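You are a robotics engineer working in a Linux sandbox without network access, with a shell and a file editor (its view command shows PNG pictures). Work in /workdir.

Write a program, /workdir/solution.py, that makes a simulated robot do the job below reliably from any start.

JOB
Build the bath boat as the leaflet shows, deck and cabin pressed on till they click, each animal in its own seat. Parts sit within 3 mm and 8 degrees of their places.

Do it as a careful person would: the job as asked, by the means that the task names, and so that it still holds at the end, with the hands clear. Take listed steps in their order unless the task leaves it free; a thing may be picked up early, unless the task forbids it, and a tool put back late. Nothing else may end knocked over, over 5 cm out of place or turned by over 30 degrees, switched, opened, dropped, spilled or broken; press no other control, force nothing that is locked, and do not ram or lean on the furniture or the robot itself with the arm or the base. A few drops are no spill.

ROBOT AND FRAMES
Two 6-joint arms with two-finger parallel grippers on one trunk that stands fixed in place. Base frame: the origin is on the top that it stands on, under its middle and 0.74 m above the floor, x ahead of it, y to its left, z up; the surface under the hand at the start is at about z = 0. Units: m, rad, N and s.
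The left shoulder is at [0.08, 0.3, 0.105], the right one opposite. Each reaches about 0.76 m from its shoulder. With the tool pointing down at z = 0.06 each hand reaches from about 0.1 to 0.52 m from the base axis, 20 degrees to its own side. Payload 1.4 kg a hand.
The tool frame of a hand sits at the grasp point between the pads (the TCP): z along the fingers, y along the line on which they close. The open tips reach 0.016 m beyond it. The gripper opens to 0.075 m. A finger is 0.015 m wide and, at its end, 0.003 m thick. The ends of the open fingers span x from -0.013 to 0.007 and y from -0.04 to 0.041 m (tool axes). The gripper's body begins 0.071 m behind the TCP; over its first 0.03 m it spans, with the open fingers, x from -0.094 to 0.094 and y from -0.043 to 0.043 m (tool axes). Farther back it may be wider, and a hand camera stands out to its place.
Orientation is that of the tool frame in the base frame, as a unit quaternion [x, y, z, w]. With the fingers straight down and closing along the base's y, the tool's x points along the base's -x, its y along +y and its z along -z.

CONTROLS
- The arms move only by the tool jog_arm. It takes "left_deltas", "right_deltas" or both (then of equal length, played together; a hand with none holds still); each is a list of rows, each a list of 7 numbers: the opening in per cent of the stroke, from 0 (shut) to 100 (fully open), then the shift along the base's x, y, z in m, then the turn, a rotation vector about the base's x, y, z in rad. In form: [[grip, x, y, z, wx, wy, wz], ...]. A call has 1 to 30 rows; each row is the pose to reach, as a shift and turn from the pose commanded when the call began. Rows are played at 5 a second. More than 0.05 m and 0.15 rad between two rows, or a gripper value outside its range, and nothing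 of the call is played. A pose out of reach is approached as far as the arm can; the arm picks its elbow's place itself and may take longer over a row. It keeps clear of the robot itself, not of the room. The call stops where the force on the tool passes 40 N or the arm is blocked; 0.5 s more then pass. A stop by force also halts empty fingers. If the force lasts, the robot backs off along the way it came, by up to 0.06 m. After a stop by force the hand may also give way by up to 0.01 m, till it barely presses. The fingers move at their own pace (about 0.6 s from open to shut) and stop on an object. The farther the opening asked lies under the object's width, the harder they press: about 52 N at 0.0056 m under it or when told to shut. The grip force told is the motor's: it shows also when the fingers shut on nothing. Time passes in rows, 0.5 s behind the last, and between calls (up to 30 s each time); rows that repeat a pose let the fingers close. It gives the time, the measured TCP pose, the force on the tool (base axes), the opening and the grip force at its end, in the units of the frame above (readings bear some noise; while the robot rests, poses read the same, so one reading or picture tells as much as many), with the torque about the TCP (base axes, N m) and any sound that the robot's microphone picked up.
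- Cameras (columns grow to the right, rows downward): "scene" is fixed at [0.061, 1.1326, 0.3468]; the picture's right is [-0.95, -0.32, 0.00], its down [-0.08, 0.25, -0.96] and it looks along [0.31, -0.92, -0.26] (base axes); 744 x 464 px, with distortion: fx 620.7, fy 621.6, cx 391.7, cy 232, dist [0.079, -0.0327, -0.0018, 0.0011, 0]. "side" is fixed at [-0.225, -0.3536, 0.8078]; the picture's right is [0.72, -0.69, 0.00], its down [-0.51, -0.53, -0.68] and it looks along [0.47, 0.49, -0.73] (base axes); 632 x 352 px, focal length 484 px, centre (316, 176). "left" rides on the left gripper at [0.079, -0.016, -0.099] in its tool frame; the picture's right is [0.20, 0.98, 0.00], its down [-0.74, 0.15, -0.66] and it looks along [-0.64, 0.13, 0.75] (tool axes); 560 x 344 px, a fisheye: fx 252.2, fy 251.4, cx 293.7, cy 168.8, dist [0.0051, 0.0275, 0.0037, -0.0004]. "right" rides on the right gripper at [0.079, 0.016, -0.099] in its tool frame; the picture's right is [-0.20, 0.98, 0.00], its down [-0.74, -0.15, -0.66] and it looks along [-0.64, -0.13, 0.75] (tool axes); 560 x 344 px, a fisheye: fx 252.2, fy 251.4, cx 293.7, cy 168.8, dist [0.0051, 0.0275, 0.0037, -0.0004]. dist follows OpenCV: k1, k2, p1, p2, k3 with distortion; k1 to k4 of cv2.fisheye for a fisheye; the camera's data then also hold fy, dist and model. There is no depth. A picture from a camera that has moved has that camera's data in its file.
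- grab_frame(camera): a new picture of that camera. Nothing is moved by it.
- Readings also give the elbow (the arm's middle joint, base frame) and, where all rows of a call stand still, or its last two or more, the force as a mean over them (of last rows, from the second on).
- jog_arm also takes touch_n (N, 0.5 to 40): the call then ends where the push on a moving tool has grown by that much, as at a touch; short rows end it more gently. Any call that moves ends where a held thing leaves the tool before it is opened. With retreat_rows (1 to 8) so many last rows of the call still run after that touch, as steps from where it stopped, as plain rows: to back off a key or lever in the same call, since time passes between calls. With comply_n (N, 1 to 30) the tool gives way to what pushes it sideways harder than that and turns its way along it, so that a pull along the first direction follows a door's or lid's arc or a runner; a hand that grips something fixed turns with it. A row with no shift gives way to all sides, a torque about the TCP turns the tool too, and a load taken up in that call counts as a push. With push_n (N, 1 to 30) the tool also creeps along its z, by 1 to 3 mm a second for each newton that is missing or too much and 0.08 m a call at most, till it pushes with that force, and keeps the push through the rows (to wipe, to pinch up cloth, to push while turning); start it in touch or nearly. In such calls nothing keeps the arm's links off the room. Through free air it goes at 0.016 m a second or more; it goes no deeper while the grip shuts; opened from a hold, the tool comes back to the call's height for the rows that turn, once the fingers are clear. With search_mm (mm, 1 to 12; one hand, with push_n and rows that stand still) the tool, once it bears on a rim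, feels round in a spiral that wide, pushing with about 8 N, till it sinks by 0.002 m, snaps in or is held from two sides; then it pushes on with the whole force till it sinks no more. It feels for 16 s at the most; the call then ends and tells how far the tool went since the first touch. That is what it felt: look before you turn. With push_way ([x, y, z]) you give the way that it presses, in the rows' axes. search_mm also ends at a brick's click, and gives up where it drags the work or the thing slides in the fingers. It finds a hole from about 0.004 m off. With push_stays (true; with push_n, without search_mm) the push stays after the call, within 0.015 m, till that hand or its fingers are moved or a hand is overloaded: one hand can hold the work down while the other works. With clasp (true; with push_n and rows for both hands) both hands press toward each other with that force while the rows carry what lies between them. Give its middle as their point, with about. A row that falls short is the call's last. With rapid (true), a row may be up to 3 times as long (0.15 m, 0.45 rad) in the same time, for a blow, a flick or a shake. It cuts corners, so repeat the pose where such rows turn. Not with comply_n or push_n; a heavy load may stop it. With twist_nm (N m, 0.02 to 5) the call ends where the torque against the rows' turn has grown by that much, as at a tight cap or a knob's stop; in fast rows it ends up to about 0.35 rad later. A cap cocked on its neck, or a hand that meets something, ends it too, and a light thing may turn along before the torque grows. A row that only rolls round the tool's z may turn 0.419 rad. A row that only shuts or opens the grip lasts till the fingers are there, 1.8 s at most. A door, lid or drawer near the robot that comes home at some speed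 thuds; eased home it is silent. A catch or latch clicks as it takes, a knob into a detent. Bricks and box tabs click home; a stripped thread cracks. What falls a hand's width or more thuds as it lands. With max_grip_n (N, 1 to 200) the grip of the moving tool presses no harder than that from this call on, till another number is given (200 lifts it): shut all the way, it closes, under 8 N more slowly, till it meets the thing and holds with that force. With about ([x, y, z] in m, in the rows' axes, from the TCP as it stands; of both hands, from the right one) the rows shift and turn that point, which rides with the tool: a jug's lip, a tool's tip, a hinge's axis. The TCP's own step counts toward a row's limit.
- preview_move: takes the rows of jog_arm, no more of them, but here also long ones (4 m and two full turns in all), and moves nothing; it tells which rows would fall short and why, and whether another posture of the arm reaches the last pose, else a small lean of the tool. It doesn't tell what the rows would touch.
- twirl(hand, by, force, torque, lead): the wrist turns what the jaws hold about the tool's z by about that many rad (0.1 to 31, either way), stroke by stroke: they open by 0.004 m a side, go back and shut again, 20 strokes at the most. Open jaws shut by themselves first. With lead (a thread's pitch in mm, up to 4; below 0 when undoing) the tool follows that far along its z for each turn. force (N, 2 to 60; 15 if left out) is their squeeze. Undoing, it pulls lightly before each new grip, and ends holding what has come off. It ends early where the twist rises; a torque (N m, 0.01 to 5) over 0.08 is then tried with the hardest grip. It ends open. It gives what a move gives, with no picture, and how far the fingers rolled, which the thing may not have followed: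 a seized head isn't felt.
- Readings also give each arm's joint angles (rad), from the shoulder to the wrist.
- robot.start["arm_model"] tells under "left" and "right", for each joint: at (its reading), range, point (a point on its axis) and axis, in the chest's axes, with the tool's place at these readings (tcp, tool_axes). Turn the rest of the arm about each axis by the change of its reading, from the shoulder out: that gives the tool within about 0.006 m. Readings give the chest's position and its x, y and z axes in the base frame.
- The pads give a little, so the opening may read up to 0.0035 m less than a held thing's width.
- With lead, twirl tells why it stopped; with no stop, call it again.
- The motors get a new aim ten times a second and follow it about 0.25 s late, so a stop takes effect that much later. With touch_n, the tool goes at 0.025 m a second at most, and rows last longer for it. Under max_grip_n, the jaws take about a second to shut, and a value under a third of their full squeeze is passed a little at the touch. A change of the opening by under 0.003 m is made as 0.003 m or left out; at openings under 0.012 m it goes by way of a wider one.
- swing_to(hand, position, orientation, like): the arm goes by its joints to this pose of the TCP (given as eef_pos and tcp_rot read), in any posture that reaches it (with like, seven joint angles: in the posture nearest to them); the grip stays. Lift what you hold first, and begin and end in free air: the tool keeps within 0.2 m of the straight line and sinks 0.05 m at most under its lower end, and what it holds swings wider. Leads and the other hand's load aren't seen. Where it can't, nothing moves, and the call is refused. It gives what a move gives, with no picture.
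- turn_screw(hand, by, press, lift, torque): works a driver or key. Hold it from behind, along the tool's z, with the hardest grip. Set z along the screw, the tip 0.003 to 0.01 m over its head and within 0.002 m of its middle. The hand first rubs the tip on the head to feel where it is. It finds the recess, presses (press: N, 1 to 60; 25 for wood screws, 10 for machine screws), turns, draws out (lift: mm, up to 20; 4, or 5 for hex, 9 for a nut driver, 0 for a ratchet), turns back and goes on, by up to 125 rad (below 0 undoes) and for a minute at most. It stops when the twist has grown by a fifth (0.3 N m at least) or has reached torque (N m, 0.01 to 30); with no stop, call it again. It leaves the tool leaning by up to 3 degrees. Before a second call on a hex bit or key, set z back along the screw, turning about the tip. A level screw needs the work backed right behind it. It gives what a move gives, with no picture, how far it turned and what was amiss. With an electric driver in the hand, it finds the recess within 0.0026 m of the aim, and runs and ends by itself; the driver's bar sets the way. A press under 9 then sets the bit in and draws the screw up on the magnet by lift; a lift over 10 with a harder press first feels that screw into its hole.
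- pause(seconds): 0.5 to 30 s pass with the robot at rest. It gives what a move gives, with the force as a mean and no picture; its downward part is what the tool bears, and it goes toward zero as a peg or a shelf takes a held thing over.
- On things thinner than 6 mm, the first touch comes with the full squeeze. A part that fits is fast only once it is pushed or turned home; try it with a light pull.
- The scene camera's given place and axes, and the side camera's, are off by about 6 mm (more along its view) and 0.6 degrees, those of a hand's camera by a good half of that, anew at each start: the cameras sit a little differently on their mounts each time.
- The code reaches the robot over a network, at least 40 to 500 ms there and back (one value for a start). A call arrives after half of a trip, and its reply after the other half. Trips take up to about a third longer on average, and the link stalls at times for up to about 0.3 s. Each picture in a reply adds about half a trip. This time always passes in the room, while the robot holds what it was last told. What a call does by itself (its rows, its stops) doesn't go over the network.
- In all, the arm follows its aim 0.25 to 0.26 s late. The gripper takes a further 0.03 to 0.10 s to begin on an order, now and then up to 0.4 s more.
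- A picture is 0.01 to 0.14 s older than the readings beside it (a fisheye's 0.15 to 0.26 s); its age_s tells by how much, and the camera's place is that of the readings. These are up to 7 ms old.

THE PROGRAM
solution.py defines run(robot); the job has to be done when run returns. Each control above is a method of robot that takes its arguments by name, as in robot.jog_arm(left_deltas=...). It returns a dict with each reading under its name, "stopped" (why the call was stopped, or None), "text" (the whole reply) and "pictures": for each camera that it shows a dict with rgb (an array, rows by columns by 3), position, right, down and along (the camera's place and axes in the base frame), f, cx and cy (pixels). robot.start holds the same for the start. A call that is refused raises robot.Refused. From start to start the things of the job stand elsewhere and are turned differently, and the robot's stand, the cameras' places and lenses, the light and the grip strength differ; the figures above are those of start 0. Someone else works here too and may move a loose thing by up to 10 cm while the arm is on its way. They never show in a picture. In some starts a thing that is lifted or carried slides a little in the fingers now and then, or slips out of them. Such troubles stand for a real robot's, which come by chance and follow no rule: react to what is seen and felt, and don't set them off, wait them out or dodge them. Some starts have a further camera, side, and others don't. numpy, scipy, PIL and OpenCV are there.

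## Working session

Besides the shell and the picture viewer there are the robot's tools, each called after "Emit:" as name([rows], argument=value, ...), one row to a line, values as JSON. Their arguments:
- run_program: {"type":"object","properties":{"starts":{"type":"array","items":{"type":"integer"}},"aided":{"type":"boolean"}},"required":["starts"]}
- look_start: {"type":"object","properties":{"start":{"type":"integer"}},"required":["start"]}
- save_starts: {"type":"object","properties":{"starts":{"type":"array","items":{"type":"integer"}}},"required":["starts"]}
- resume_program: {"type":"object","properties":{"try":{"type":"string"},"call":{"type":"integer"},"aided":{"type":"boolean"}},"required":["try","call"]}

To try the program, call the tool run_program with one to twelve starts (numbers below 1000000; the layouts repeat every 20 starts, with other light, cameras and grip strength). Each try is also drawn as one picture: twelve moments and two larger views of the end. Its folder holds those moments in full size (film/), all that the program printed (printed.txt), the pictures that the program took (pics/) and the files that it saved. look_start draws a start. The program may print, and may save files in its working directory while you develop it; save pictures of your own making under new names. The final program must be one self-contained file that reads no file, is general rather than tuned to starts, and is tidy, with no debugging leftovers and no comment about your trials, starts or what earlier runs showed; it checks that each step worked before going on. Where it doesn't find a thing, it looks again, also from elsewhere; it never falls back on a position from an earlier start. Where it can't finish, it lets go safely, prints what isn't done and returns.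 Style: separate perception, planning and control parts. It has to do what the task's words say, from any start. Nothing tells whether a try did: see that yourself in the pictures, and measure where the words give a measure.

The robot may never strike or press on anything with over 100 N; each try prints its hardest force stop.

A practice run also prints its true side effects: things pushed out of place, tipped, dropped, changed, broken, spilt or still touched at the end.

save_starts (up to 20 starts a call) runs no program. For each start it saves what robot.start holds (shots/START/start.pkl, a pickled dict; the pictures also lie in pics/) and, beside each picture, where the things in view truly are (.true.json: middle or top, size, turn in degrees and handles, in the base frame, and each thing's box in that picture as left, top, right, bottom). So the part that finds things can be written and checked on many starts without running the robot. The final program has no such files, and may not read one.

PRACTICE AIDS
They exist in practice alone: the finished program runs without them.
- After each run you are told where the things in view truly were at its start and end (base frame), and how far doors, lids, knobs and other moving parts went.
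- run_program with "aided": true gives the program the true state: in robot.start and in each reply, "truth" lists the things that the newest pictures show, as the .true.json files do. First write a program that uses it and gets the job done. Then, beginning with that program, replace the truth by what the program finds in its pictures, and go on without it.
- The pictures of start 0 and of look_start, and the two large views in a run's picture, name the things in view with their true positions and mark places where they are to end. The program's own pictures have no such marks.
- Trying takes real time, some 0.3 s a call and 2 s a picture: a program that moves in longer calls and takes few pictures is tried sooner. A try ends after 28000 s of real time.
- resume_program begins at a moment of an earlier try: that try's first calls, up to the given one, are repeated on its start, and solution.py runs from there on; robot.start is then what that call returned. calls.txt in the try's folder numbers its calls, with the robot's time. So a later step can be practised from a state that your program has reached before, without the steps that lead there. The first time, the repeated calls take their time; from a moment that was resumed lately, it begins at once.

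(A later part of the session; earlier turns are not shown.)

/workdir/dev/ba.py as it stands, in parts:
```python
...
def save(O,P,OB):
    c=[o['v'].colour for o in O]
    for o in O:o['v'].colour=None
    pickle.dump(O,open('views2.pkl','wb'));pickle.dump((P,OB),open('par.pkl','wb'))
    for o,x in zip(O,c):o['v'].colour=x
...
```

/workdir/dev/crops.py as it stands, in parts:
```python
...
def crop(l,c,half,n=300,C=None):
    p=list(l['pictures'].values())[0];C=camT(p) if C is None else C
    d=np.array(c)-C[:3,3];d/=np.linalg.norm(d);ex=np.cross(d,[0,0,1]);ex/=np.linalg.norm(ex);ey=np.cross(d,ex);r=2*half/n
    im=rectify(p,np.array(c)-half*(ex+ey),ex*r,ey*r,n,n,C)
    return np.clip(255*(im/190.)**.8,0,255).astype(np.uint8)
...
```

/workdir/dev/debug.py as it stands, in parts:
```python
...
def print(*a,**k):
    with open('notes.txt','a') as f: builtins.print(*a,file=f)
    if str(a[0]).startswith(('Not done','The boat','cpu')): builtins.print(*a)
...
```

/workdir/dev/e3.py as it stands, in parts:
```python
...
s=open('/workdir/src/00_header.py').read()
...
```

```bash
cd /workdir/dev; cat > j078b.txt <<'EOF'
376: boat hull middle [0.354, 0.323, 0.02], turned 120.0 degrees; ballast weight middle [0.349, 0.332, 0.012], turned 120.0 degrees; paddle wheel middle [0.407, 0.23, 0.03], turned -60.0 degrees; wheel hood middle [0.406, 0.23, 0.053], turned 120.0 degrees; cabin roof middle [0.373, 0.29, 0.085], turned 119.0 degrees; boat funnel middle [0.362, 0.309, 0.102], turned 6.0 degrees; boat funnel middle [0.384, 0.271, 0.102], turned 91.0 degrees; flag mast middle [0.377, 0.282, 0.119], turned 119.0 degrees; toy lifebuoy middle [0.301, 0.416, 0.05], turned 134.0 degrees; toy lion middle [0.323, 0.379, 0.071], turned 120.0 degrees; toy giraffe middle [0.323, 0.334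, 0.08], turned 119.0 degrees; toy fox middle [0.361, 0.355, 0.072], turned 117.0 degrees; boat deck middle [0.354, 0.323, 0.048], turned 119.0 degrees; boat cabin middle [0.373, 0.29, 0.062], turned 119.0 degrees
377: boat hull middle [0.218, 0.03, 0.02], turned -28.0 degrees; ballast weight middle [0.227, 0.025, 0.012], turned -28.0 degrees; paddle wheel middle [0.123, 0.079, 0.03], turned 152.0 degrees; wheel hood middle [0.122, 0.08, 0.053], turned 153.0 degrees; cabin roof middle [0.183, 0.048, 0.085], turned -28.0 degrees; boat funnel middle [0.203, 0.038, 0.102], turned 80.0 degrees; boat funnel middle [0.164, 0.058, 0.102], turned 128.0 degrees; flag mast middle [0.176, 0.052, 0.119], turned -28.0 degrees; toy lifebuoy middle [0.312, -0.02, 0.05], turned 107.0 degrees; toy lion middle [0.274, 0.0, 0.071], turned -28.0 degrees; toy giraffe middle [0.249, 0.038, 0.08], turned -29.0 degrees; toy fox middle [0.229, 0.0, 0.072], turned -28.0 degrees; boat deck middle [0.217, 0.03, 0.048], turned -28.0 degrees; boat cabin middle [0.184, 0.048, 0.062], turned -28.0 degrees
378: boat hull middle [0.306, 0.155, 0.02], turned -73.0 degrees; ballast weight middle [0.31, 0.145, 0.012], turned 107.0 degrees; paddle wheel middle [0.275, 0.258, 0.03], turned -73.0 degrees; wheel hood middle [0.275, 0.258, 0.053], turned -73.0 degrees; cabin roof middle [0.295, 0.192, 0.085], turned 107.0 degrees; boat funnel middle [0.288, 0.214, 0.102], turned 144.0 degrees; boat funnel middle [0.301, 0.172, 0.102], turned -90.0 degrees; flag mast middle [0.292, 0.2, 0.119], turned -72.0 degrees; toy lifebuoy middle [0.337, 0.053, 0.05], turned -73.0 degrees; toy lion middle [0.325, 0.094, 0.071], turned -68.0 degrees; toy giraffe middle [0.333, 0.139, 0.08], turned -73.0 degrees; toy fox middle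 [0.294, 0.126, 0.072], turned -71.0 degrees; boat deck middle [0.306, 0.156, 0.048], turned -73.0 degrees; boat cabin middle [0.295, 0.192, 0.062], turned 107.0 degrees
379: boat hull middle [0.248, -0.076, 0.02], turned -28.0 degrees; ballast weight middle [0.257, -0.081, 0.012], turned -28.0 degrees; paddle wheel middle [0.153, -0.026, 0.03], turned -28.0 degrees; wheel hood middle [0.153, -0.027, 0.053], turned 152.0 degrees; cabin roof middle [0.214, -0.058, 0.085], turned -28.0 degrees; boat funnel middle [0.233, -0.068, 0.102], turned -2.0 degrees; boat funnel middle [0.194, -0.048, 0.102], turned 1.0 degrees; flag mast middle [0.206, -0.054, 0.119], turned -27.0 degrees; toy lifebuoy middle [0.343, -0.125, 0.05], turned -27.0 degrees; toy lion middle [0.305, -0.105, 0.071], turned -27.0 degrees; toy giraffe middle [0.28, -0.068, 0.08], turned -24.0 degrees; toy fox middle [0.26, -0.106, 0.072], turned -29.0 degrees; boat deck middle [0.248, -0.076, 0.048], turned -28.0 degrees; boat cabin middle [0.214, -0.058, 0.062], turned -28.0 degrees
380: boat hull middle [0.223, 0.024, 0.02], turned 62.0 degrees; ballast weight middle [0.227, 0.033, 0.012], turned 62.0 degrees; paddle wheel middle [0.172, -0.07, 0.03], turned 62.0 degrees; wheel hood middle [0.171, -0.071, 0.053], turned -118.0 degrees; cabin roof middle [0.205, -0.01, 0.085], turned 62.0 degrees; boat funnel middle [0.194, -0.029, 0.102], turned 159.0 degrees; boat funnel middle [0.216, 0.01, 0.102], turned 104.0 degrees; flag mast middle [0.201, -0.017, 0.119], turned 61.0 degrees; toy lifebuoy middle [0.272, 0.118, 0.05], turned -13.0 degrees; toy lion middle [0.252, 0.08, 0.071], turned 61.0 degrees; toy giraffe middle [0.215, 0.056, 0.08], turned 61.0 degrees; toy fox middle [0.253, 0.035, 0.072], turned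 61.0 degrees; boat deck middle [0.222, 0.024, 0.048], turned 62.0 degrees; boat cabin middle [0.205, -0.01, 0.062], turned 62.0 degrees
381: boat hull middle [0.348, -0.129, 0.02], turned 135.0 degrees; ballast weight middle [0.341, -0.121, 0.012], turned 135.0 degrees; paddle wheel middle [0.425, -0.204, 0.03], turned -45.0 degrees; wheel hood middle [0.425, -0.204, 0.053], turned 135.0 degrees; cabin roof middle [0.376, -0.156, 0.085], turned 136.0 degrees; boat funnel middle [0.361, -0.141, 0.102], turned -97.0 degrees; boat funnel middle [0.392, -0.172, 0.102], turned 89.0 degrees; flag mast middle [0.382, -0.162, 0.119], turned 137.0 degrees; toy lifebuoy middle [0.272, -0.054, 0.05], turned -179.0 degrees; toy lion middle [0.304, -0.085, 0.071], turned 136.0 degrees; toy giraffe middle [0.316, -0.128, 0.08], turned 136.0 degrees; toy fox middle [0.347, -0.096, 0.072], turned 131.0 degrees; boat deck middle [0.349, -0.129, 0.048], turned 135.0 degrees; boat cabin middle [0.376, -0.156, 0.062], turned -44.0 degrees
EOF
python3 judge.py < j078b.txt; cd ..; python3 - <<'EOF'
from PIL import Image, ImageDraw
import glob
rs=sorted(glob.glob('runs/078_start*')+glob.glob('runs/079_start*'))
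W=Image.new('RGB',(4*480,3*300))
for k,r in enumerate(rs):
    fs=sorted(glob.glob(r+'/film/*'))
    if k==0: print(fs)
    im=Image.open(r+'/film.png').convert('RGB').crop((960,400,1280,600)).resize((480,300),Image.LANCZOS)
    ImageDraw.Draw(im).text((4,280),r[-3:],fill='yellow');W.paste(im,(k%4*480,k//4*300))
W.save('dev/ends078.png')
EOF
```

```text
376 n=13 missing set() worst 1.5 mm (wheel hood), 3 deg (toy fox)
377 n=13 missing set() worst 1.5 mm (wheel hood), 1 deg (wheel hood)
378 n=13 missing set() worst 1.7 mm (boat funnel), 5 deg (toy lion)
379 n=13 missing set() worst 1.4 mm (toy lifebuoy), 4 deg (toy giraffe)
380 n=13 missing set() worst 1.8 mm (wheel hood), 1 deg (flag mast)
381 n=13 missing set() worst 1.8 mm (boat funnel), 4 deg (toy fox)
['runs/078_start370/film/00_0s.png', 'runs/078_start370/film/01_41s.png', 'runs/078_start370/film/02_97s.png', 'runs/078_start370/film/03_123s.png', 'runs/078_start370/film/04_176s.png', 'runs/078_start370/film/05_223s.png', 'runs/078_start370/film/06_315s.png', 'runs/078_start370/film/07_398s.png', 'runs/078_start370/film/08_555s.png', 'runs/078_start370/film/09_685s.png', 'runs/078_start370/film/10_894s.png', 'runs/078_start370/film/11_971s.png']
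```

View /workdir/dev/ends078.png

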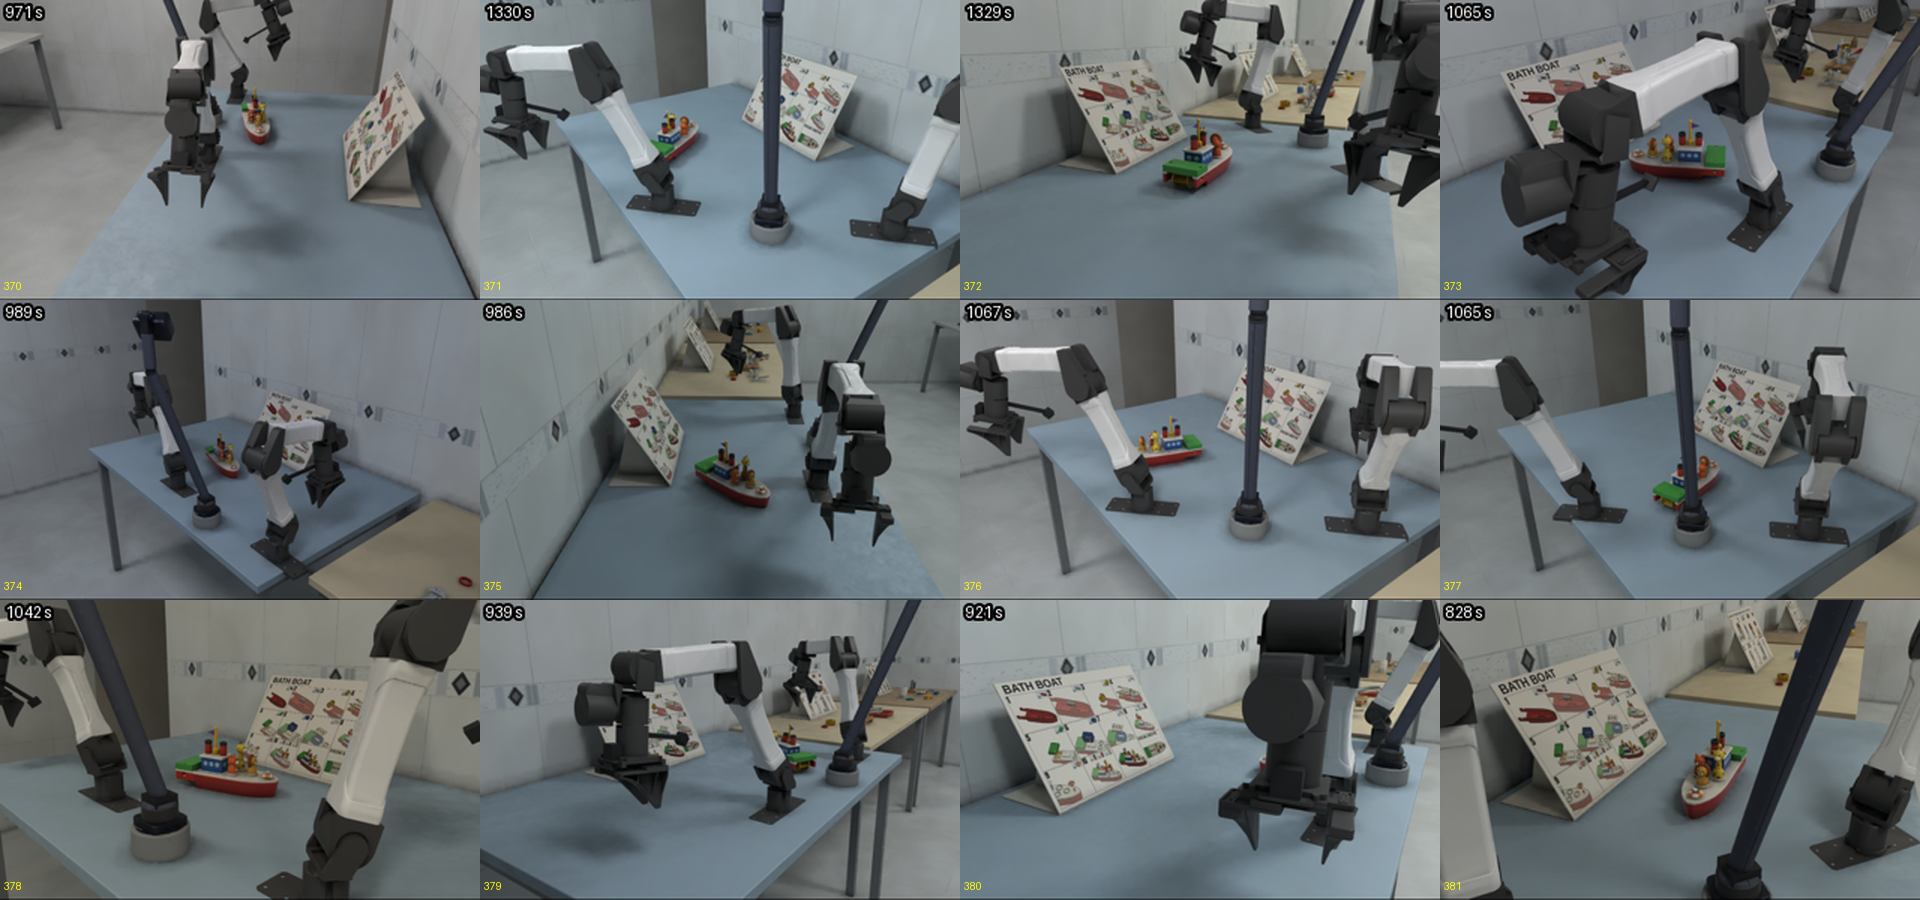

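Emit:
run_program(starts=[382,383,384,385])

```text
start 382: the program ran to its end; ended at 1019 s after 482 calls; force stops 0; side effects: none; picture: runs/080_start382/film.png
truly, at the start (base frame, m): boat hull middle [0.404, 0.106, 0.02], turned -137.0 degrees; ballast weight middle [0.405, -0.226, 0.008], turned 57.0 degrees; paddle wheel middle [0.553, 0.272, 0.022], turned -70.0 degrees; wheel hood middle [0.167, -0.088, 0.008], turned -40.0 degrees; cabin roof middle [0.336, 0.412, 0.012], turned 22.0 degrees; boat funnel middle [0.263, 0.24, 0.017], turned -4.0 degrees; boat funnel middle [0.33, -0.263, 0.017], turned -159.0 degrees; flag mast middle [0.344, 0.196, 0.034], turned -164.0 degrees; toy lifebuoy middle [0.383, 0.34, 0.005], turned 139.0 degrees; toy lion middle [0.166, 0.098, 0.026], turned -119.0 degrees; toy giraffe middle [0.207, -0.004, 0.035], turned 135.0 degrees; toy fox middle [0.186, 0.155, 0.027], turned 176.0 degrees; boat deck middle [0.627, 0.15, 0.013], turned -134.0 degrees; boat cabin middle [0.438, -0.062, 0.017], turned 83.0 degrees; boat leaflet middle [0.658, -0.079, 0.133], turned -133.0 degrees
truly, at the end (base frame, m): boat hull middle [0.317, -0.046, 0.02], turned 75.0 degrees; ballast weight middle [0.32, -0.035, 0.012], turned 75.0 degrees; paddle wheel middle [0.289, -0.15, 0.03], turned -105.0 degrees; wheel hood middle [0.289, -0.149, 0.053], turned -105.0 degrees; cabin roof middle [0.307, -0.082, 0.085], turned -105.0 degrees; boat funnel middle [0.313, -0.061, 0.102], turned -61.0 degrees; boat funnel middle [0.301, -0.103, 0.102], turned -124.0 degrees; flag mast middle [0.305, -0.09, 0.119], turned 75.0 degrees; toy lifebuoy middle [0.345, 0.057, 0.05], turned 135.0 degrees; toy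 lion middle [0.335, 0.016, 0.071], turned 75.0 degrees; toy giraffe middle [0.303, -0.017, 0.08], turned 74.0 degrees; toy fox middle [0.345, -0.027, 0.072], turned 72.0 degrees; boat deck middle [0.317, -0.046, 0.048], turned 75.0 degrees; boat cabin middle [0.307, -0.083, 0.062], turned 75.0 degrees
The boat is built.

start 383: the program ran to its end; ended at 856 s after 458 calls; force stops 0; side effects: none; picture: runs/080_start383/film.png
truly, at the start (base frame, m): boat hull middle [0.394, 0.159, 0.02], turned -135.0 degrees; ballast weight middle [0.337, -0.009, 0.008], turned 22.0 degrees; paddle wheel middle [0.412, 0.343, 0.022], turned 143.0 degrees; wheel hood middle [0.216, -0.045, 0.008], turned 22.0 degrees; cabin roof middle [0.303, 0.27, 0.012], turned 108.0 degrees; boat funnel middle [0.464, 0.008, 0.017], turned -88.0 degrees; boat funnel middle [0.421, 0.031, 0.017], turned 15.0 degrees; flag mast middle [0.217, 0.111, 0.034], turned -112.0 degrees; toy lifebuoy middle [0.589, 0.392, 0.005], turned -26.0 degrees; toy lion middle [0.029, -0.161, 0.026], turned -112.0 degrees; toy giraffe middle [0.288, -0.158, 0.035], turned -113.0 degrees; toy fox middle [0.23, 0.232, 0.027], turned -176.0 degrees; boat deck middle [0.613, 0.209, 0.013], turned -135.0 degrees; boat cabin middle [0.125, 0.1, 0.017], turned 1.0 degrees; boat leaflet middle [0.601, -0.033, 0.133], turned -135.0 degrees
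truly, at the end (base frame, m): boat hull middle [0.394, 0.158, 0.02], turned -135.0 degrees; ballast weight middle [0.387, 0.151, 0.012], turned 45.0 degrees; paddle wheel middle [0.47, 0.234, 0.03], turned -135.0 degrees; wheel hood middle [0.469, 0.235, 0.053], turned 45.0 degrees; cabin roof middle [0.421, 0.186, 0.085], turned -135.0 degrees; boat funnel middle [0.406, 0.17, 0.102], turned -81.0 degrees; boat funnel middle [0.437, 0.202, 0.102], turned 41.0 degrees; flag mast middle [0.427, 0.192, 0.119], turned -135.0 degrees; toy lifebuoy middle [0.319, 0.083, 0.05], turned -75.0 degrees; toy lion middle [0.35, 0.113, 0.071], turned -135.0 degrees; toy giraffe middle [0.392, 0.127, 0.08], turned -135.0 degrees; toy fox middle [0.361, 0.156, 0.072], turned -133.0 degrees; boat deck middle [0.394, 0.159, 0.048], turned -135.0 degrees; boat cabin middle [0.421, 0.186, 0.062], turned 45.0 degrees
At the lion: the right arm fell short.
At the lion: the right arm fell short.
The boat is built.

start 384: the program ran to its end; ended at 1124 s after 497 calls; force stops 0; side effects: none; picture: runs/080_start384/film.png
truly, at the start (base frame, m): boat hull middle [0.377, 0.138, 0.02], turned -131.0 degrees; ballast weight middle [0.254, 0.252, 0.008], turned -139.0 degrees; paddle wheel middle [0.537, 0.391, 0.022], turned -84.0 degrees; wheel hood middle [0.204, 0.028, 0.008], turned 59.0 degrees; cabin roof middle [0.344, 0.403, 0.012], turned 134.0 degrees; boat funnel middle [0.263, 0.189, 0.017], turned 62.0 degrees; boat funnel middle [0.105, -0.124, 0.017], turned 48.0 degrees; flag mast middle [0.447, 0.308, 0.034], turned -141.0 degrees; toy lifebuoy middle [0.37, 0.322, 0.005], turned 106.0 degrees; toy lion middle [0.311, -0.195, 0.026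], turned -113.0 degrees; toy giraffe middle [0.087, 0.108, 0.035], turned 62.0 degrees; toy fox middle [0.257, -0.132, 0.027], turned -19.0 degrees; boat deck middle [0.613, 0.209, 0.013], turned -135.0 degrees; boat cabin middle [0.29, -0.062, 0.017], turned -153.0 degrees; boat leaflet middle [0.612, -0.02, 0.133], turned -135.0 degrees
truly, at the end (base frame, m): boat hull middle [0.398, 0.094, 0.02], turned 95.0 degrees; ballast weight middle [0.397, 0.105, 0.012], turned 95.0 degrees; paddle wheel middle [0.408, -0.013, 0.03], turned -85.0 degrees; wheel hood middle [0.408, -0.013, 0.053], turned 95.0 degrees; cabin roof middle [0.401, 0.056, 0.085], turned 95.0 degrees; boat funnel middle [0.399, 0.078, 0.102], turned 59.0 degrees; boat funnel middle [0.403, 0.034, 0.102], turned 135.0 degrees; flag mast middle [0.402, 0.047, 0.119], turned 94.0 degrees; toy lifebuoy middle [0.389, 0.2, 0.05], turned 110.0 degrees; toy lion middle [0.392, 0.157, 0.071], turned 95.0 degrees; toy giraffe middle [0.375, 0.116, 0.08], turned 95.0 degrees; toy fox middle [0.418, 0.12, 0.072], turned 92.0 degrees; boat deck middle [0.398, 0.094, 0.048], turned 95.0 degrees; boat cabin middle [0.401, 0.056, 0.062], turned -85.0 degrees
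The boat is built.

start 385: the program ran to its end; ended at 969 s after 487 calls; force stops 0; side effects: none; picture: runs/080_start385/film.png
truly, at the start (base frame, m): boat hull middle [0.259, 0.146, 0.02], turned -43.0 degrees; ballast weight middle [0.303, -0.117, 0.008], turned -96.0 degrees; paddle wheel middle [0.267, 0.489, 0.022], turned -116.0 degrees; wheel hood middle [0.173, -0.188, 0.008], turned -44.0 degrees; cabin roof middle [0.505, 0.173, 0.012], turned 121.0 degrees; boat funnel middle [0.389, 0.238, 0.017], turned 62.0 degrees; boat funnel middle [0.226, 0.036, 0.017], turned -17.0 degrees; flag mast middle [0.034, -0.143, 0.034], turned 25.0 degrees; toy lifebuoy middle [0.348, 0.204, 0.005], turned 97.0 degrees; toy lion middle [0.41, 0.187, 0.026], turned 104.0 degrees; toy giraffe middle [0.47, 0.078, 0.035], turned 178.0 degrees; toy fox middle [0.086, -0.024, 0.027], turned 84.0 degrees; boat deck middle [0.589, 0.36, 0.013], turned -16.0 degrees; boat cabin middle [0.174, -0.05, 0.017], turned 11.0 degrees; boat leaflet middle [0.616, -0.026, 0.133], turned -132.0 degrees
truly, at the end (base frame, m): boat hull middle [0.321, 0.352, 0.02], turned -120.0 degrees; ballast weight middle [0.316, 0.343, 0.012], turned 60.0 degrees; paddle wheel middle [0.375, 0.445, 0.03], turned -120.0 degrees; wheel hood middle [0.374, 0.445, 0.053], turned 60.0 degrees; cabin roof middle [0.341, 0.385, 0.085], turned -120.0 degrees; boat funnel middle [0.351, 0.404, 0.102], turned 95.0 degrees; boat funnel middle [0.33, 0.365, 0.102], turned 53.0 degrees; flag mast middle [0.345, 0.391, 0.119], turned -120.0 degrees; toy lifebuoy middle [0.268, 0.259, 0.05], turned 105.0 degrees; toy lion middle [0.29, 0.297, 0.071], turned -120.0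 degrees; toy giraffe middle [0.328, 0.32, 0.08], turned -121.0 degrees; toy fox middle [0.291, 0.341, 0.072], turned -120.0 degrees; boat deck middle [0.322, 0.352, 0.048], turned -120.0 degrees; boat cabin middle [0.34, 0.385, 0.062], turned 60.0 degrees
The boat is built.
```

Emit:
run_program(starts=[386,387,388,389])

```text
start 386: the program ran to its end; ended at 1115 s after 516 calls; force stops 0; side effects: none; picture: runs/081_start386/film.png
truly, at the start (base frame, m): boat hull middle [0.388, 0.095, 0.02], turned -132.0 degrees; ballast weight middle [0.379, -0.083, 0.008], turned 61.0 degrees; paddle wheel middle [0.576, 0.277, 0.022], turned -117.0 degrees; wheel hood middle [0.168, -0.061, 0.008], turned 144.0 degrees; cabin roof middle [0.58, 0.43, 0.012], turned -65.0 degrees; boat funnel middle [0.361, -0.161, 0.017], turned -152.0 degrees; boat funnel middle [0.254, -0.244, 0.017], turned -51.0 degrees; flag mast middle [0.461, -0.009, 0.034], turned 168.0 degrees; toy lifebuoy middle [0.282, -0.1, 0.005], turned 58.0 degrees; toy lion middle [0.292, 0.137, 0.026], turned 68.0 degrees; toy giraffe middle [0.319, -0.246, 0.035], turned -78.0 degrees; toy fox middle [0.401, -0.282, 0.027], turned 40.0 degrees; boat deck middle [0.613, 0.138, 0.013], turned -135.0 degrees; boat cabin middle [0.136, 0.133, 0.017], turned 173.0 degrees; boat leaflet middle [0.591, -0.121, 0.133], turned -137.0 degrees
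truly, at the end (base frame, m): boat hull middle [0.333, 0.324, 0.02], turned 135.0 degrees; ballast weight middle [0.326, 0.331, 0.012], turned 135.0 degrees; paddle wheel middle [0.41, 0.248, 0.03], turned 135.0 degrees; wheel hood middle [0.41, 0.249, 0.053], turned -44.0 degrees; cabin roof middle [0.361, 0.297, 0.085], turned -44.0 degrees; boat funnel middle [0.377, 0.282, 0.102], turned -108.0 degrees; boat funnel middle [0.345, 0.313, 0.102], turned 23.0 degrees; flag mast middle [0.366, 0.292, 0.119], turned 135.0 degrees; toy lifebuoy middle [0.256, 0.398, 0.05], turned 136.0 degrees; toy lion middle [0.287, 0.368, 0.071], turned 136.0 degrees; toy giraffe middle [0.301, 0.325, 0.08], turned 136.0 degrees; toy fox middle [0.331, 0.357, 0.072], turned 134.0 degrees; boat deck middle [0.333, 0.324, 0.048], turned 136.0 degrees; boat cabin middle [0.36, 0.297, 0.062], turned -44.0 degrees
At the cabin: the cabin isn't seen where it was.
The boat is built.

start 387: the program ran to its end; ended at 1183 s after 520 calls; force stops 0; side effects: none; picture: runs/081_start387/film.png
truly, at the start (base frame, m): boat hull middle [0.382, 0.068, 0.02], turned -136.0 degrees; ballast weight middle [0.401, -0.045, 0.008], turned -52.0 degrees; paddle wheel middle [0.249, 0.118, 0.022], turned 145.0 degrees; wheel hood middle [0.324, -0.141, 0.008], turned -139.0 degrees; cabin roof middle [0.586, 0.373, 0.012], turned -179.0 degrees; boat funnel middle [0.088, 0.025, 0.017], turned -87.0 degrees; boat funnel middle [0.498, 0.184, 0.017], turned 159.0 degrees; flag mast middle [0.153, -0.11, 0.034], turned -50.0 degrees; toy lifebuoy middle [0.487, 0.323, 0.005], turned 135.0 degrees; toy lion middle [0.212, -0.068, 0.026], turned -69.0 degrees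; toy giraffe middle [0.143, 0.225, 0.035], turned -152.0 degrees; toy fox middle [0.08, -0.039, 0.027], turned -71.0 degrees; boat deck middle [0.558, 0.065, 0.013], turned -139.0 degrees; boat cabin middle [-0.078, -0.114, 0.017], turned -170.0 degrees; boat leaflet middle [0.603, -0.135, 0.133], turned -136.0 degrees
truly, at the end (base frame, m): boat hull middle [0.345, 0.226, 0.02], turned -60.0 degrees; ballast weight middle [0.35, 0.217, 0.012], turned -60.0 degrees; paddle wheel middle [0.29, 0.318, 0.03], turned 120.0 degrees; wheel hood middle [0.29, 0.318, 0.053], turned -60.0 degrees; cabin roof middle [0.325, 0.259, 0.085], turned 120.0 degrees; boat funnel middle [0.336, 0.24, 0.102], turned 9.0 degrees; boat funnel middle [0.314, 0.278, 0.102], turned 180.0 degrees; flag mast middle [0.321, 0.266, 0.119], turned -59.0 degrees; toy lifebuoy middle [0.398, 0.134, 0.05], turned 120.0 degrees; toy lion middle [0.377, 0.171, 0.071], turned -60.0 degrees; toy giraffe middle [0.375, 0.216, 0.08], turned -60.0 degrees; toy fox middle [0.339, 0.194, 0.072], turned -60.0 degrees; boat deck middle [0.344, 0.226, 0.048], turned -60.0 degrees; boat cabin middle [0.325, 0.259, 0.062], turned 120.0 degrees; boat leaflet middle [0.603, -0.135, 0.133], turned -136.0 degrees
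At the fore funnel: the fore funnel has slipped.
The boat is built.

start 388: the program ran to its end; ended at 1567 s after 641 calls; force stops 0; side effects: none; picture: runs/081_start388/film.png
truly, at the start (base frame, m): boat hull middle [0.373, 0.135, 0.02], turned -135.0 degrees; ballast weight middle [0.277, -0.081, 0.008], turned -34.0 degrees; paddle wheel middle [0.303, 0.392, 0.022], turned -130.0 degrees; wheel hood middle [0.207, 0.147, 0.008], turned 43.0 degrees; cabin roof middle [0.739, 0.322, 0.012], turned -93.0 degrees; boat funnel middle [0.201, 0.281, 0.017], turned 58.0 degrees; boat funnel middle [0.235, -0.175, 0.017], turned -70.0 degrees; flag mast middle [0.291, 0.208, 0.034], turned 174.0 degrees; toy lifebuoy middle [0.237, -0.004, 0.005], turned 135.0 degrees; toy lion middle [0.058, -0.076, 0.026], turned 105.0 degrees; toy giraffe middle [0.186, 0.058, 0.035], turned -28.0 degrees; toy fox middle [0.172, -0.019, 0.027], turned -146.0 degrees; boat deck middle [0.456, 0.453, 0.013], turned 134.0 degrees; boat cabin middle [0.059, 0.09, 0.017], turned 119.0 degrees; boat leaflet middle [0.595, -0.021, 0.133], turned -142.0 degrees
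truly, at the end (base frame, m): boat hull middle [0.405, 0.115, 0.02], turned -147.0 degrees; ballast weight middle [0.396, 0.11, 0.012], turned 33.0 degrees; paddle wheel middle [0.495, 0.174, 0.03], turned -147.0 degrees; wheel hood middle [0.494, 0.174, 0.053], turned 33.0 degrees; cabin roof middle [0.436, 0.136, 0.085], turned -147.0 degrees; boat funnel middle [0.418, 0.124, 0.102], turned 1.0 degrees; boat funnel middle [0.455, 0.148, 0.102], turned -32.0 degrees; flag mast middle [0.443, 0.14, 0.119], turned -147.0 degrees; toy lifebuoy middle [0.315, 0.058, 0.05], turned 153.0 degrees; toy lion middle [0.352, 0.08, 0.071], turned -148.0 degrees; toy giraffe middle [0.396, 0.085, 0.08], turned -146.0 degrees; toy fox middle [0.373, 0.12, 0.072], turned -148.0 degrees; boat deck middle [0.405, 0.116, 0.048], turned -147.0 degrees; boat cabin middle [0.437, 0.136, 0.062], turned -147.0 degrees; boat leaflet middle [0.595, -0.021, 0.133], turned -142.0 degrees
At the hood: the hood isn't seen where it was.
At the roof: the roof doesn't go in.
At the roof: the left arm finds no way.
At the roof: the left arm finds no way.
At the roof: the left arm finds no way.
At the roof: the left arm finds no way.
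At the lion: the right arm fell short.
The boat is built.

start 389: the program ran to its end; ended at 1784 s after 851 calls; force stops 0; side effects: none; picture: runs/081_start389/film.png
truly, at the start (base frame, m): boat hull middle [0.49, -0.066, 0.02], turned -180.0 degrees; ballast weight middle [0.143, -0.241, 0.008], turned -133.0 degrees; paddle wheel middle [0.695, -0.039, 0.022], turned 100.0 degrees; wheel hood middle [0.26, -0.183, 0.008], turned -90.0 degrees; cabin roof middle [0.729, 0.129, 0.012], turned -20.0 degrees; boat funnel middle [0.424, -0.194, 0.017], turned 170.0 degrees; boat funnel middle [0.346, -0.207, 0.017], turned 43.0 degrees; flag mast middle [0.43, 0.085, 0.034], turned 118.0 degrees; toy lifebuoy middle [0.525, 0.023, 0.005], turned 24.0 degrees; toy lion middle [0.375, 0.132, 0.026], turned 147.0 degrees; toy giraffe middle [0.006, -0.136, 0.035], turned 111.0 degrees; toy fox middle [0.217, 0.1, 0.027], turned 58.0 degrees; boat deck middle [0.682, -0.19, 0.013], turned 179.0 degrees; boat cabin middle [0.263, -0.018, 0.017], turned -158.0 degrees; boat leaflet middle [0.453, -0.363, 0.133], turned -179.0 degrees
truly, at the end (base frame, m): boat hull middle [0.296, 0.198, 0.02], turned -166.0 degrees; ballast weight middle [0.286, 0.196, 0.012], turned -166.0 degrees; paddle wheel middle [0.4, 0.224, 0.03], turned -166.0 degrees; wheel hood middle [0.401, 0.224, 0.053], turned 14.0 degrees; cabin roof middle [0.333, 0.207, 0.085], turned 14.0 degrees; boat funnel middle [0.355, 0.212, 0.102], turned -147.0 degrees; boat funnel middle [0.312, 0.202, 0.102], turned 88.0 degrees; flag mast middle [0.341, 0.208, 0.119], turned -169.0 degrees; toy lifebuoy middle [0.192, 0.173, 0.05], turned 44.0 degrees; toy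 lion middle [0.234, 0.183, 0.071], turned -166.0 degrees; toy giraffe middle [0.278, 0.172, 0.08], turned -165.0 degrees; toy fox middle [0.267, 0.212, 0.072], turned -166.0 degrees; boat deck middle [0.297, 0.198, 0.048], turned -166.0 degrees; boat cabin middle [0.333, 0.207, 0.062], turned -166.0 degrees; boat leaflet middle [0.453, -0.363, 0.133], turned -179.0 degrees
At the hull: the hull isn't seen where it was.
At the wheel: the wheel isn't seen where it was.
At the deck: the deck isn't seen where it was.
At the giraffe: the fingers don't get to the giraffe.
At the giraffe: the giraffe doesn't sit right.
The boat is built.
```

```bash
cd /workdir/dev; cat > j078c.txt <<'EOF'
382: boat hull middle [0.317, -0.046, 0.02], turned 75.0 degrees; ballast weight middle [0.32, -0.035, 0.012], turned 75.0 degrees; paddle wheel middle [0.289, -0.15, 0.03], turned -105.0 degrees; wheel hood middle [0.289, -0.149, 0.053], turned -105.0 degrees; cabin roof middle [0.307, -0.082, 0.085], turned -105.0 degrees; boat funnel middle [0.313, -0.061, 0.102], turned -61.0 degrees; boat funnel middle [0.301, -0.103, 0.102], turned -124.0 degrees; flag mast middle [0.305, -0.09, 0.119], turned 75.0 degrees; toy lifebuoy middle [0.345, 0.057, 0.05], turned 135.0 degrees; toy lion middle [0.335, 0.016, 0.071], turned 75.0 degrees; toy giraffe middle [0.303, -0.017, 0.08], turned 74.0 degrees; toy fox middle [0.345, -0.027, 0.072], turned 72.0 degrees; boat deck middle [0.317, -0.046, 0.048], turned 75.0 degrees; boat cabin middle [0.307, -0.083, 0.062], turned 75.0 degrees
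383: boat hull middle [0.394, 0.158, 0.02], turned -135.0 degrees; ballast weight middle [0.387, 0.151, 0.012], turned 45.0 degrees; paddle wheel middle [0.47, 0.234, 0.03], turned -135.0 degrees; wheel hood middle [0.469, 0.235, 0.053], turned 45.0 degrees; cabin roof middle [0.421, 0.186, 0.085], turned -135.0 degrees; boat funnel middle [0.406, 0.17, 0.102], turned -81.0 degrees; boat funnel middle [0.437, 0.202, 0.102], turned 41.0 degrees; flag mast middle [0.427, 0.192, 0.119], turned -135.0 degrees; toy lifebuoy middle [0.319, 0.083, 0.05], turned -75.0 degrees; toy lion middle [0.35, 0.113, 0.071], turned -135.0 degrees; toy giraffe middle [0.392, 0.127, 0.08], turned -135.0 degrees; toy fox middle [0.361, 0.156, 0.072], turned -133.0 degrees; boat deck middle [0.394, 0.159, 0.048], turned -135.0 degrees; boat cabin middle [0.421, 0.186, 0.062], turned 45.0 degrees
384: boat hull middle [0.398, 0.094, 0.02], turned 95.0 degrees; ballast weight middle [0.397, 0.105, 0.012], turned 95.0 degrees; paddle wheel middle [0.408, -0.013, 0.03], turned -85.0 degrees; wheel hood middle [0.408, -0.013, 0.053], turned 95.0 degrees; cabin roof middle [0.401, 0.056, 0.085], turned 95.0 degrees; boat funnel middle [0.399, 0.078, 0.102], turned 59.0 degrees; boat funnel middle [0.403, 0.034, 0.102], turned 135.0 degrees; flag mast middle [0.402, 0.047, 0.119], turned 94.0 degrees; toy lifebuoy middle [0.389, 0.2, 0.05], turned 110.0 degrees; toy lion middle [0.392, 0.157, 0.071], turned 95.0 degrees; toy giraffe middle [0.375, 0.116, 0.08], turned 95.0 degrees; toy fox middle [0.418, 0.12, 0.072], turned 92.0 degrees; boat deck middle [0.398, 0.094, 0.048], turned 95.0 degrees; boat cabin middle [0.401, 0.056, 0.062], turned -85.0 degrees
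385: boat hull middle [0.321, 0.352, 0.02], turned -120.0 degrees; ballast weight middle [0.316, 0.343, 0.012], turned 60.0 degrees; paddle wheel middle [0.375, 0.445, 0.03], turned -120.0 degrees; wheel hood middle [0.374, 0.445, 0.053], turned 60.0 degrees; cabin roof middle [0.341, 0.385, 0.085], turned -120.0 degrees; boat funnel middle [0.351, 0.404, 0.102], turned 95.0 degrees; boat funnel middle [0.33, 0.365, 0.102], turned 53.0 degrees; flag mast middle [0.345, 0.391, 0.119], turned -120.0 degrees; toy lifebuoy middle [0.268, 0.259, 0.05], turned 105.0 degrees; toy lion middle [0.29, 0.297, 0.071], turned -120.0 degrees; toy giraffe middle [0.328, 0.32, 0.08], turned -121.0 degrees; toy fox middle [0.291, 0.341, 0.072], turned -120.0 degrees; boat deck middle [0.322, 0.352, 0.048], turned -120.0 degrees; boat cabin middle [0.34, 0.385, 0.062], turned 60.0 degrees
386: boat hull middle [0.333, 0.324, 0.02], turned 135.0 degrees; ballast weight middle [0.326, 0.331, 0.012], turned 135.0 degrees; paddle wheel middle [0.41, 0.248, 0.03], turned 135.0 degrees; wheel hood middle [0.41, 0.249, 0.053], turned -44.0 degrees; cabin roof middle [0.361, 0.297, 0.085], turned -44.0 degrees; boat funnel middle [0.377, 0.282, 0.102], turned -108.0 degrees; boat funnel middle [0.345, 0.313, 0.102], turned 23.0 degrees; flag mast middle [0.366, 0.292, 0.119], turned 135.0 degrees; toy lifebuoy middle [0.256, 0.398, 0.05], turned 136.0 degrees; toy lion middle [0.287, 0.368, 0.071], turned 136.0 degrees; toy giraffe middle [0.301, 0.325, 0.08], turned 136.0 degrees; toy fox middle [0.331, 0.357, 0.072], turned 134.0 degrees; boat deck middle [0.333, 0.324, 0.048], turned 136.0 degrees; boat cabin middle [0.36, 0.297, 0.062], turned -44.0 degrees
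387: boat hull middle [0.345, 0.226, 0.02], turned -60.0 degrees; ballast weight middle [0.35, 0.217, 0.012], turned -60.0 degrees; paddle wheel middle [0.29, 0.318, 0.03], turned 120.0 degrees; wheel hood middle [0.29, 0.318, 0.053], turned -60.0 degrees; cabin roof middle [0.325, 0.259, 0.085], turned 120.0 degrees; boat funnel middle [0.336, 0.24, 0.102], turned 9.0 degrees; boat funnel middle [0.314, 0.278, 0.102], turned 180.0 degrees; flag mast middle [0.321, 0.266, 0.119], turned -59.0 degrees; toy lifebuoy middle [0.398, 0.134, 0.05], turned 120.0 degrees; toy lion middle [0.377, 0.171, 0.071], turned -60.0 degrees; toy giraffe middle [0.375, 0.216, 0.08], turned -60.0 degrees; toy fox middle [0.339, 0.194, 0.072], turned -60.0 degrees; boat deck middle [0.344, 0.226, 0.048], turned -60.0 degrees; boat cabin middle [0.325, 0.259, 0.062], turned 120.0 degrees
388: boat hull middle [0.405, 0.115, 0.02], turned -147.0 degrees; ballast weight middle [0.396, 0.11, 0.012], turned 33.0 degrees; paddle wheel middle [0.495, 0.174, 0.03], turned -147.0 degrees; wheel hood middle [0.494, 0.174, 0.053], turned 33.0 degrees; cabin roof middle [0.436, 0.136, 0.085], turned -147.0 degrees; boat funnel middle [0.418, 0.124, 0.102], turned 1.0 degrees; boat funnel middle [0.455, 0.148, 0.102], turned -32.0 degrees; flag mast middle [0.443, 0.14, 0.119], turned -147.0 degrees; toy lifebuoy middle [0.315, 0.058, 0.05], turned 153.0 degrees; toy lion middle [0.352, 0.08, 0.071], turned -148.0 degrees; toy giraffe middle [0.396, 0.085, 0.08], turned -146.0 degrees; toy fox middle [0.373, 0.12, 0.072], turned -148.0 degrees; boat deck middle [0.405, 0.116, 0.048], turned -147.0 degrees; boat cabin middle [0.437, 0.136, 0.062], turned -147.0 degrees
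389: boat hull middle [0.296, 0.198, 0.02], turned -166.0 degrees; ballast weight middle [0.286, 0.196, 0.012], turned -166.0 degrees; paddle wheel middle [0.4, 0.224, 0.03], turned -166.0 degrees; wheel hood middle [0.401, 0.224, 0.053], turned 14.0 degrees; cabin roof middle [0.333, 0.207, 0.085], turned 14.0 degrees; boat funnel middle [0.355, 0.212, 0.102], turned -147.0 degrees; boat funnel middle [0.312, 0.202, 0.102], turned 88.0 degrees; flag mast middle [0.341, 0.208, 0.119], turned -169.0 degrees; toy lifebuoy middle [0.192, 0.173, 0.05], turned 44.0 degrees; toy lion middle [0.234, 0.183, 0.071], turned -166.0 degrees; toy giraffe middle [0.278, 0.172, 0.08], turned -165.0 degrees; toy fox middle [0.267, 0.212, 0.072], turned -166.0 degrees; boat deck middle [0.297, 0.198, 0.048], turned -166.0 degrees; boat cabin middle [0.333, 0.207, 0.062], turned -166.0 degrees
EOF
python3 judge.py < j078c.txt; cd ..; md5sum solution.py final_078.py runs/081_start389/solution.py; grep -n "open(\|np.load\|pickle\|truth" solution.py | head; cat runs/07[89]_*/printed.txt runs/08[01]_*/printed.txt | sed 's/^At the [a-z ]*: //' | sort | uniq -c | sort -rn
```

```text
382 n=13 missing set() worst 1.7 mm (toy lion), 3 deg (toy fox)
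383 n=13 missing set() worst 1.7 mm (boat funnel), 2 deg (toy fox)
384 n=13 missing set() worst 1.1 mm (toy fox), 3 deg (toy fox)
385 n=13 missing set() worst 1.5 mm (flag mast), 1 deg (toy giraffe)
386 n=13 missing set() worst 2.1 mm (toy lifebuoy), 1 deg (wheel hood)
387 n=13 missing set() worst 1.7 mm (paddle wheel), 1 deg (flag mast)
388 n=13 missing set() worst 1.4 mm (toy giraffe), 1 deg (toy lion)
389 n=13 missing set() worst 1.3 mm (flag mast), 3 deg (flag mast)
d0efec03021a8f00ba451e0ccd70ad71  solution.py
d0efec03021a8f00ba451e0ccd70ad71  final_078.py
d0efec03021a8f00ba451e0ccd70ad71  runs/081_start389/solution.py
     20 The boat is built.
      7 the right arm fell short.
      5 the left arm finds no way.
      3 the deck isn't seen where it was.
      2 the hood isn't seen where it was.
      2 the deck has slipped.
      2 the cabin isn't seen where it was.
      1 the wheel isn't seen where it was.
      1 the roof doesn't go in.
      1 the lion doesn't sit right.
      1 the lifebuoy lies otherwise than planned for.
      1 the hull isn't seen where it was.
      1 the giraffe doesn't sit right.
      1 the fox lies otherwise than planned for.
      1 the fore funnel has slipped.
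      1 the fingers missed the lifebuoy.
      1 the fingers don't get to the giraffe.
      1 The giraffe has left its seat.
      1 The fox has left its seat.
```

View /workdir/runs/081_start388/film.png

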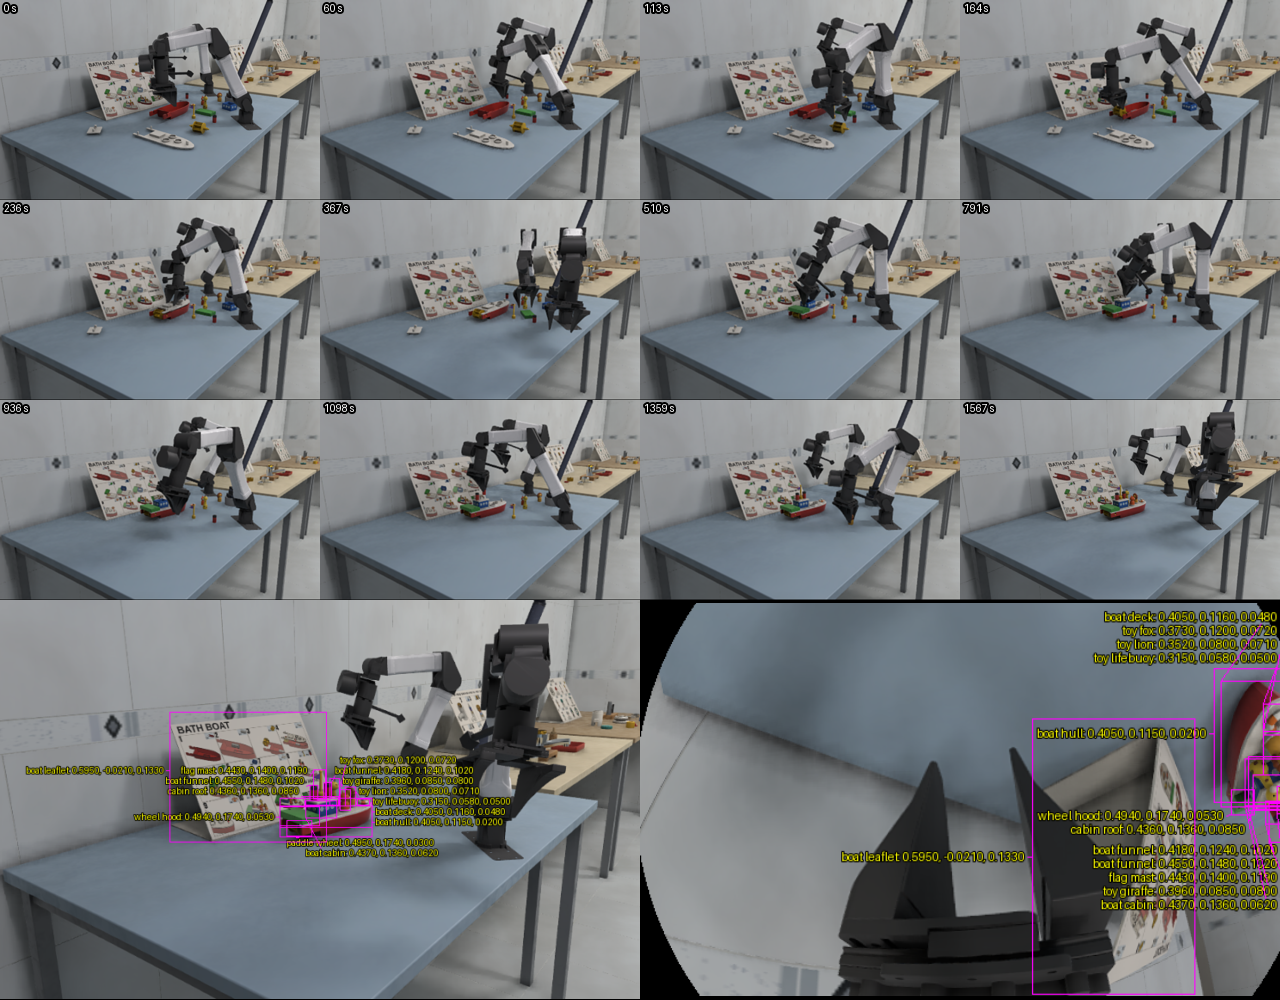

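View /workdir/runs/081_start389/film.png

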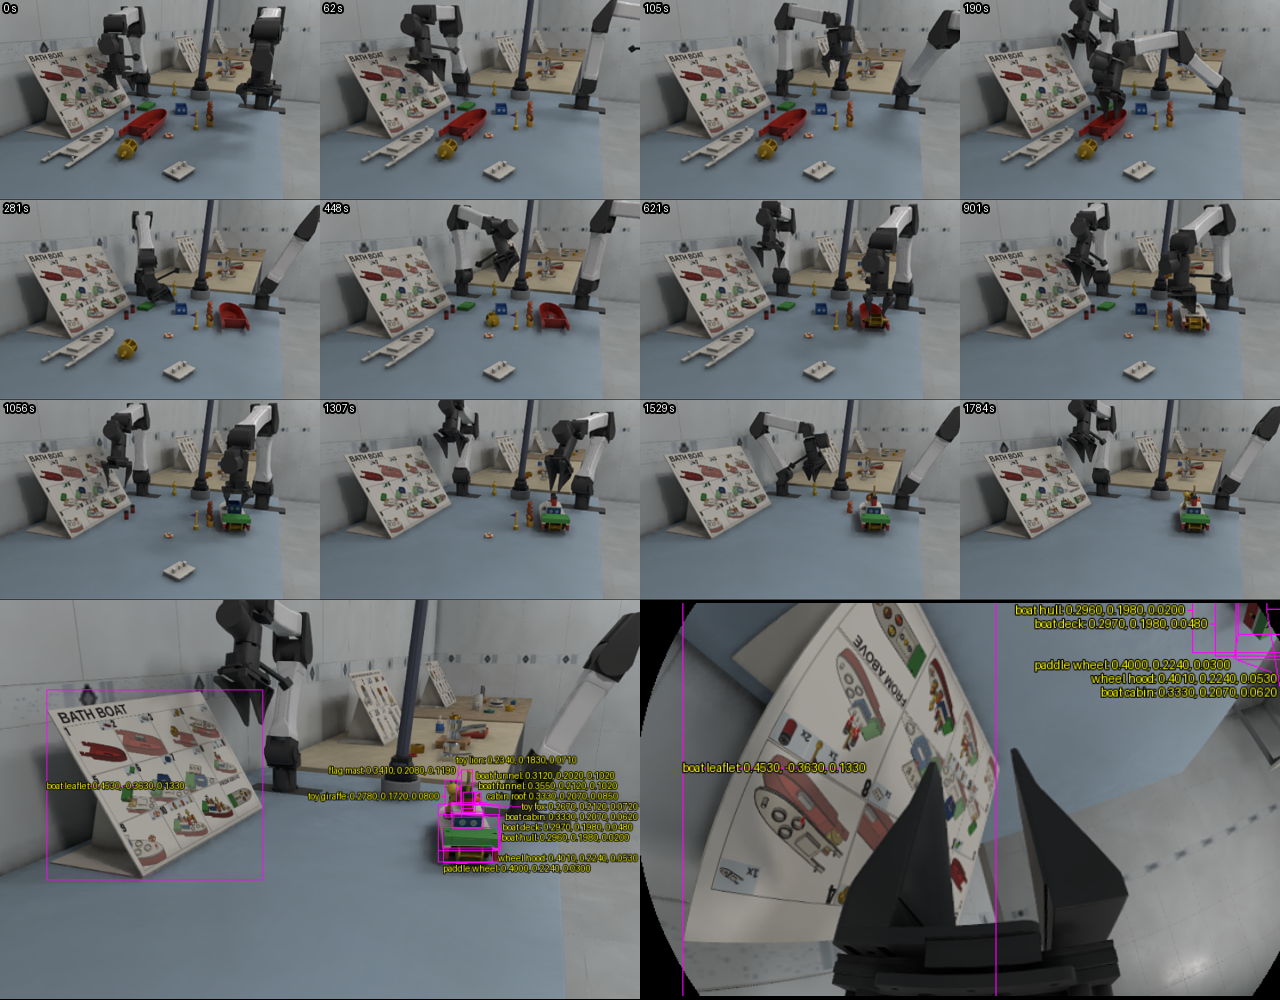

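```bash
cd /workdir; python3 - <<'EOF'
from PIL import Image, ImageDraw
import glob,os
num=lambda f:int(os.path.basename(f).split('_')[0])
rows=[]
for r,(a,b) in (('078_start373',(0.2,0.42)),('079_start378',(0.17,0.42)),('081_start387',(0.5,0.76))):
    fs=sorted(glob.glob('runs/%s/pics/*.png'%r),key=num);fs=fs[int(a*len(fs)):int(b*len(fs))][:48]
    W=Image.new('RGB',(8*240,6*148))
    for k,f in enumerate(fs):
        im=Image.open(f).convert('RGB').resize((240,148));ImageDraw.Draw(im).text((2,2),os.path.basename(f)[:-4],fill='yellow');W.paste(im,(k%8*240,k//8*148))
    W.save('dev/slip_%s.png'%r[-3:]);print(r,len(fs))
EOF
```

```text
078_start373 40
079_start378 47
081_start387 48
```

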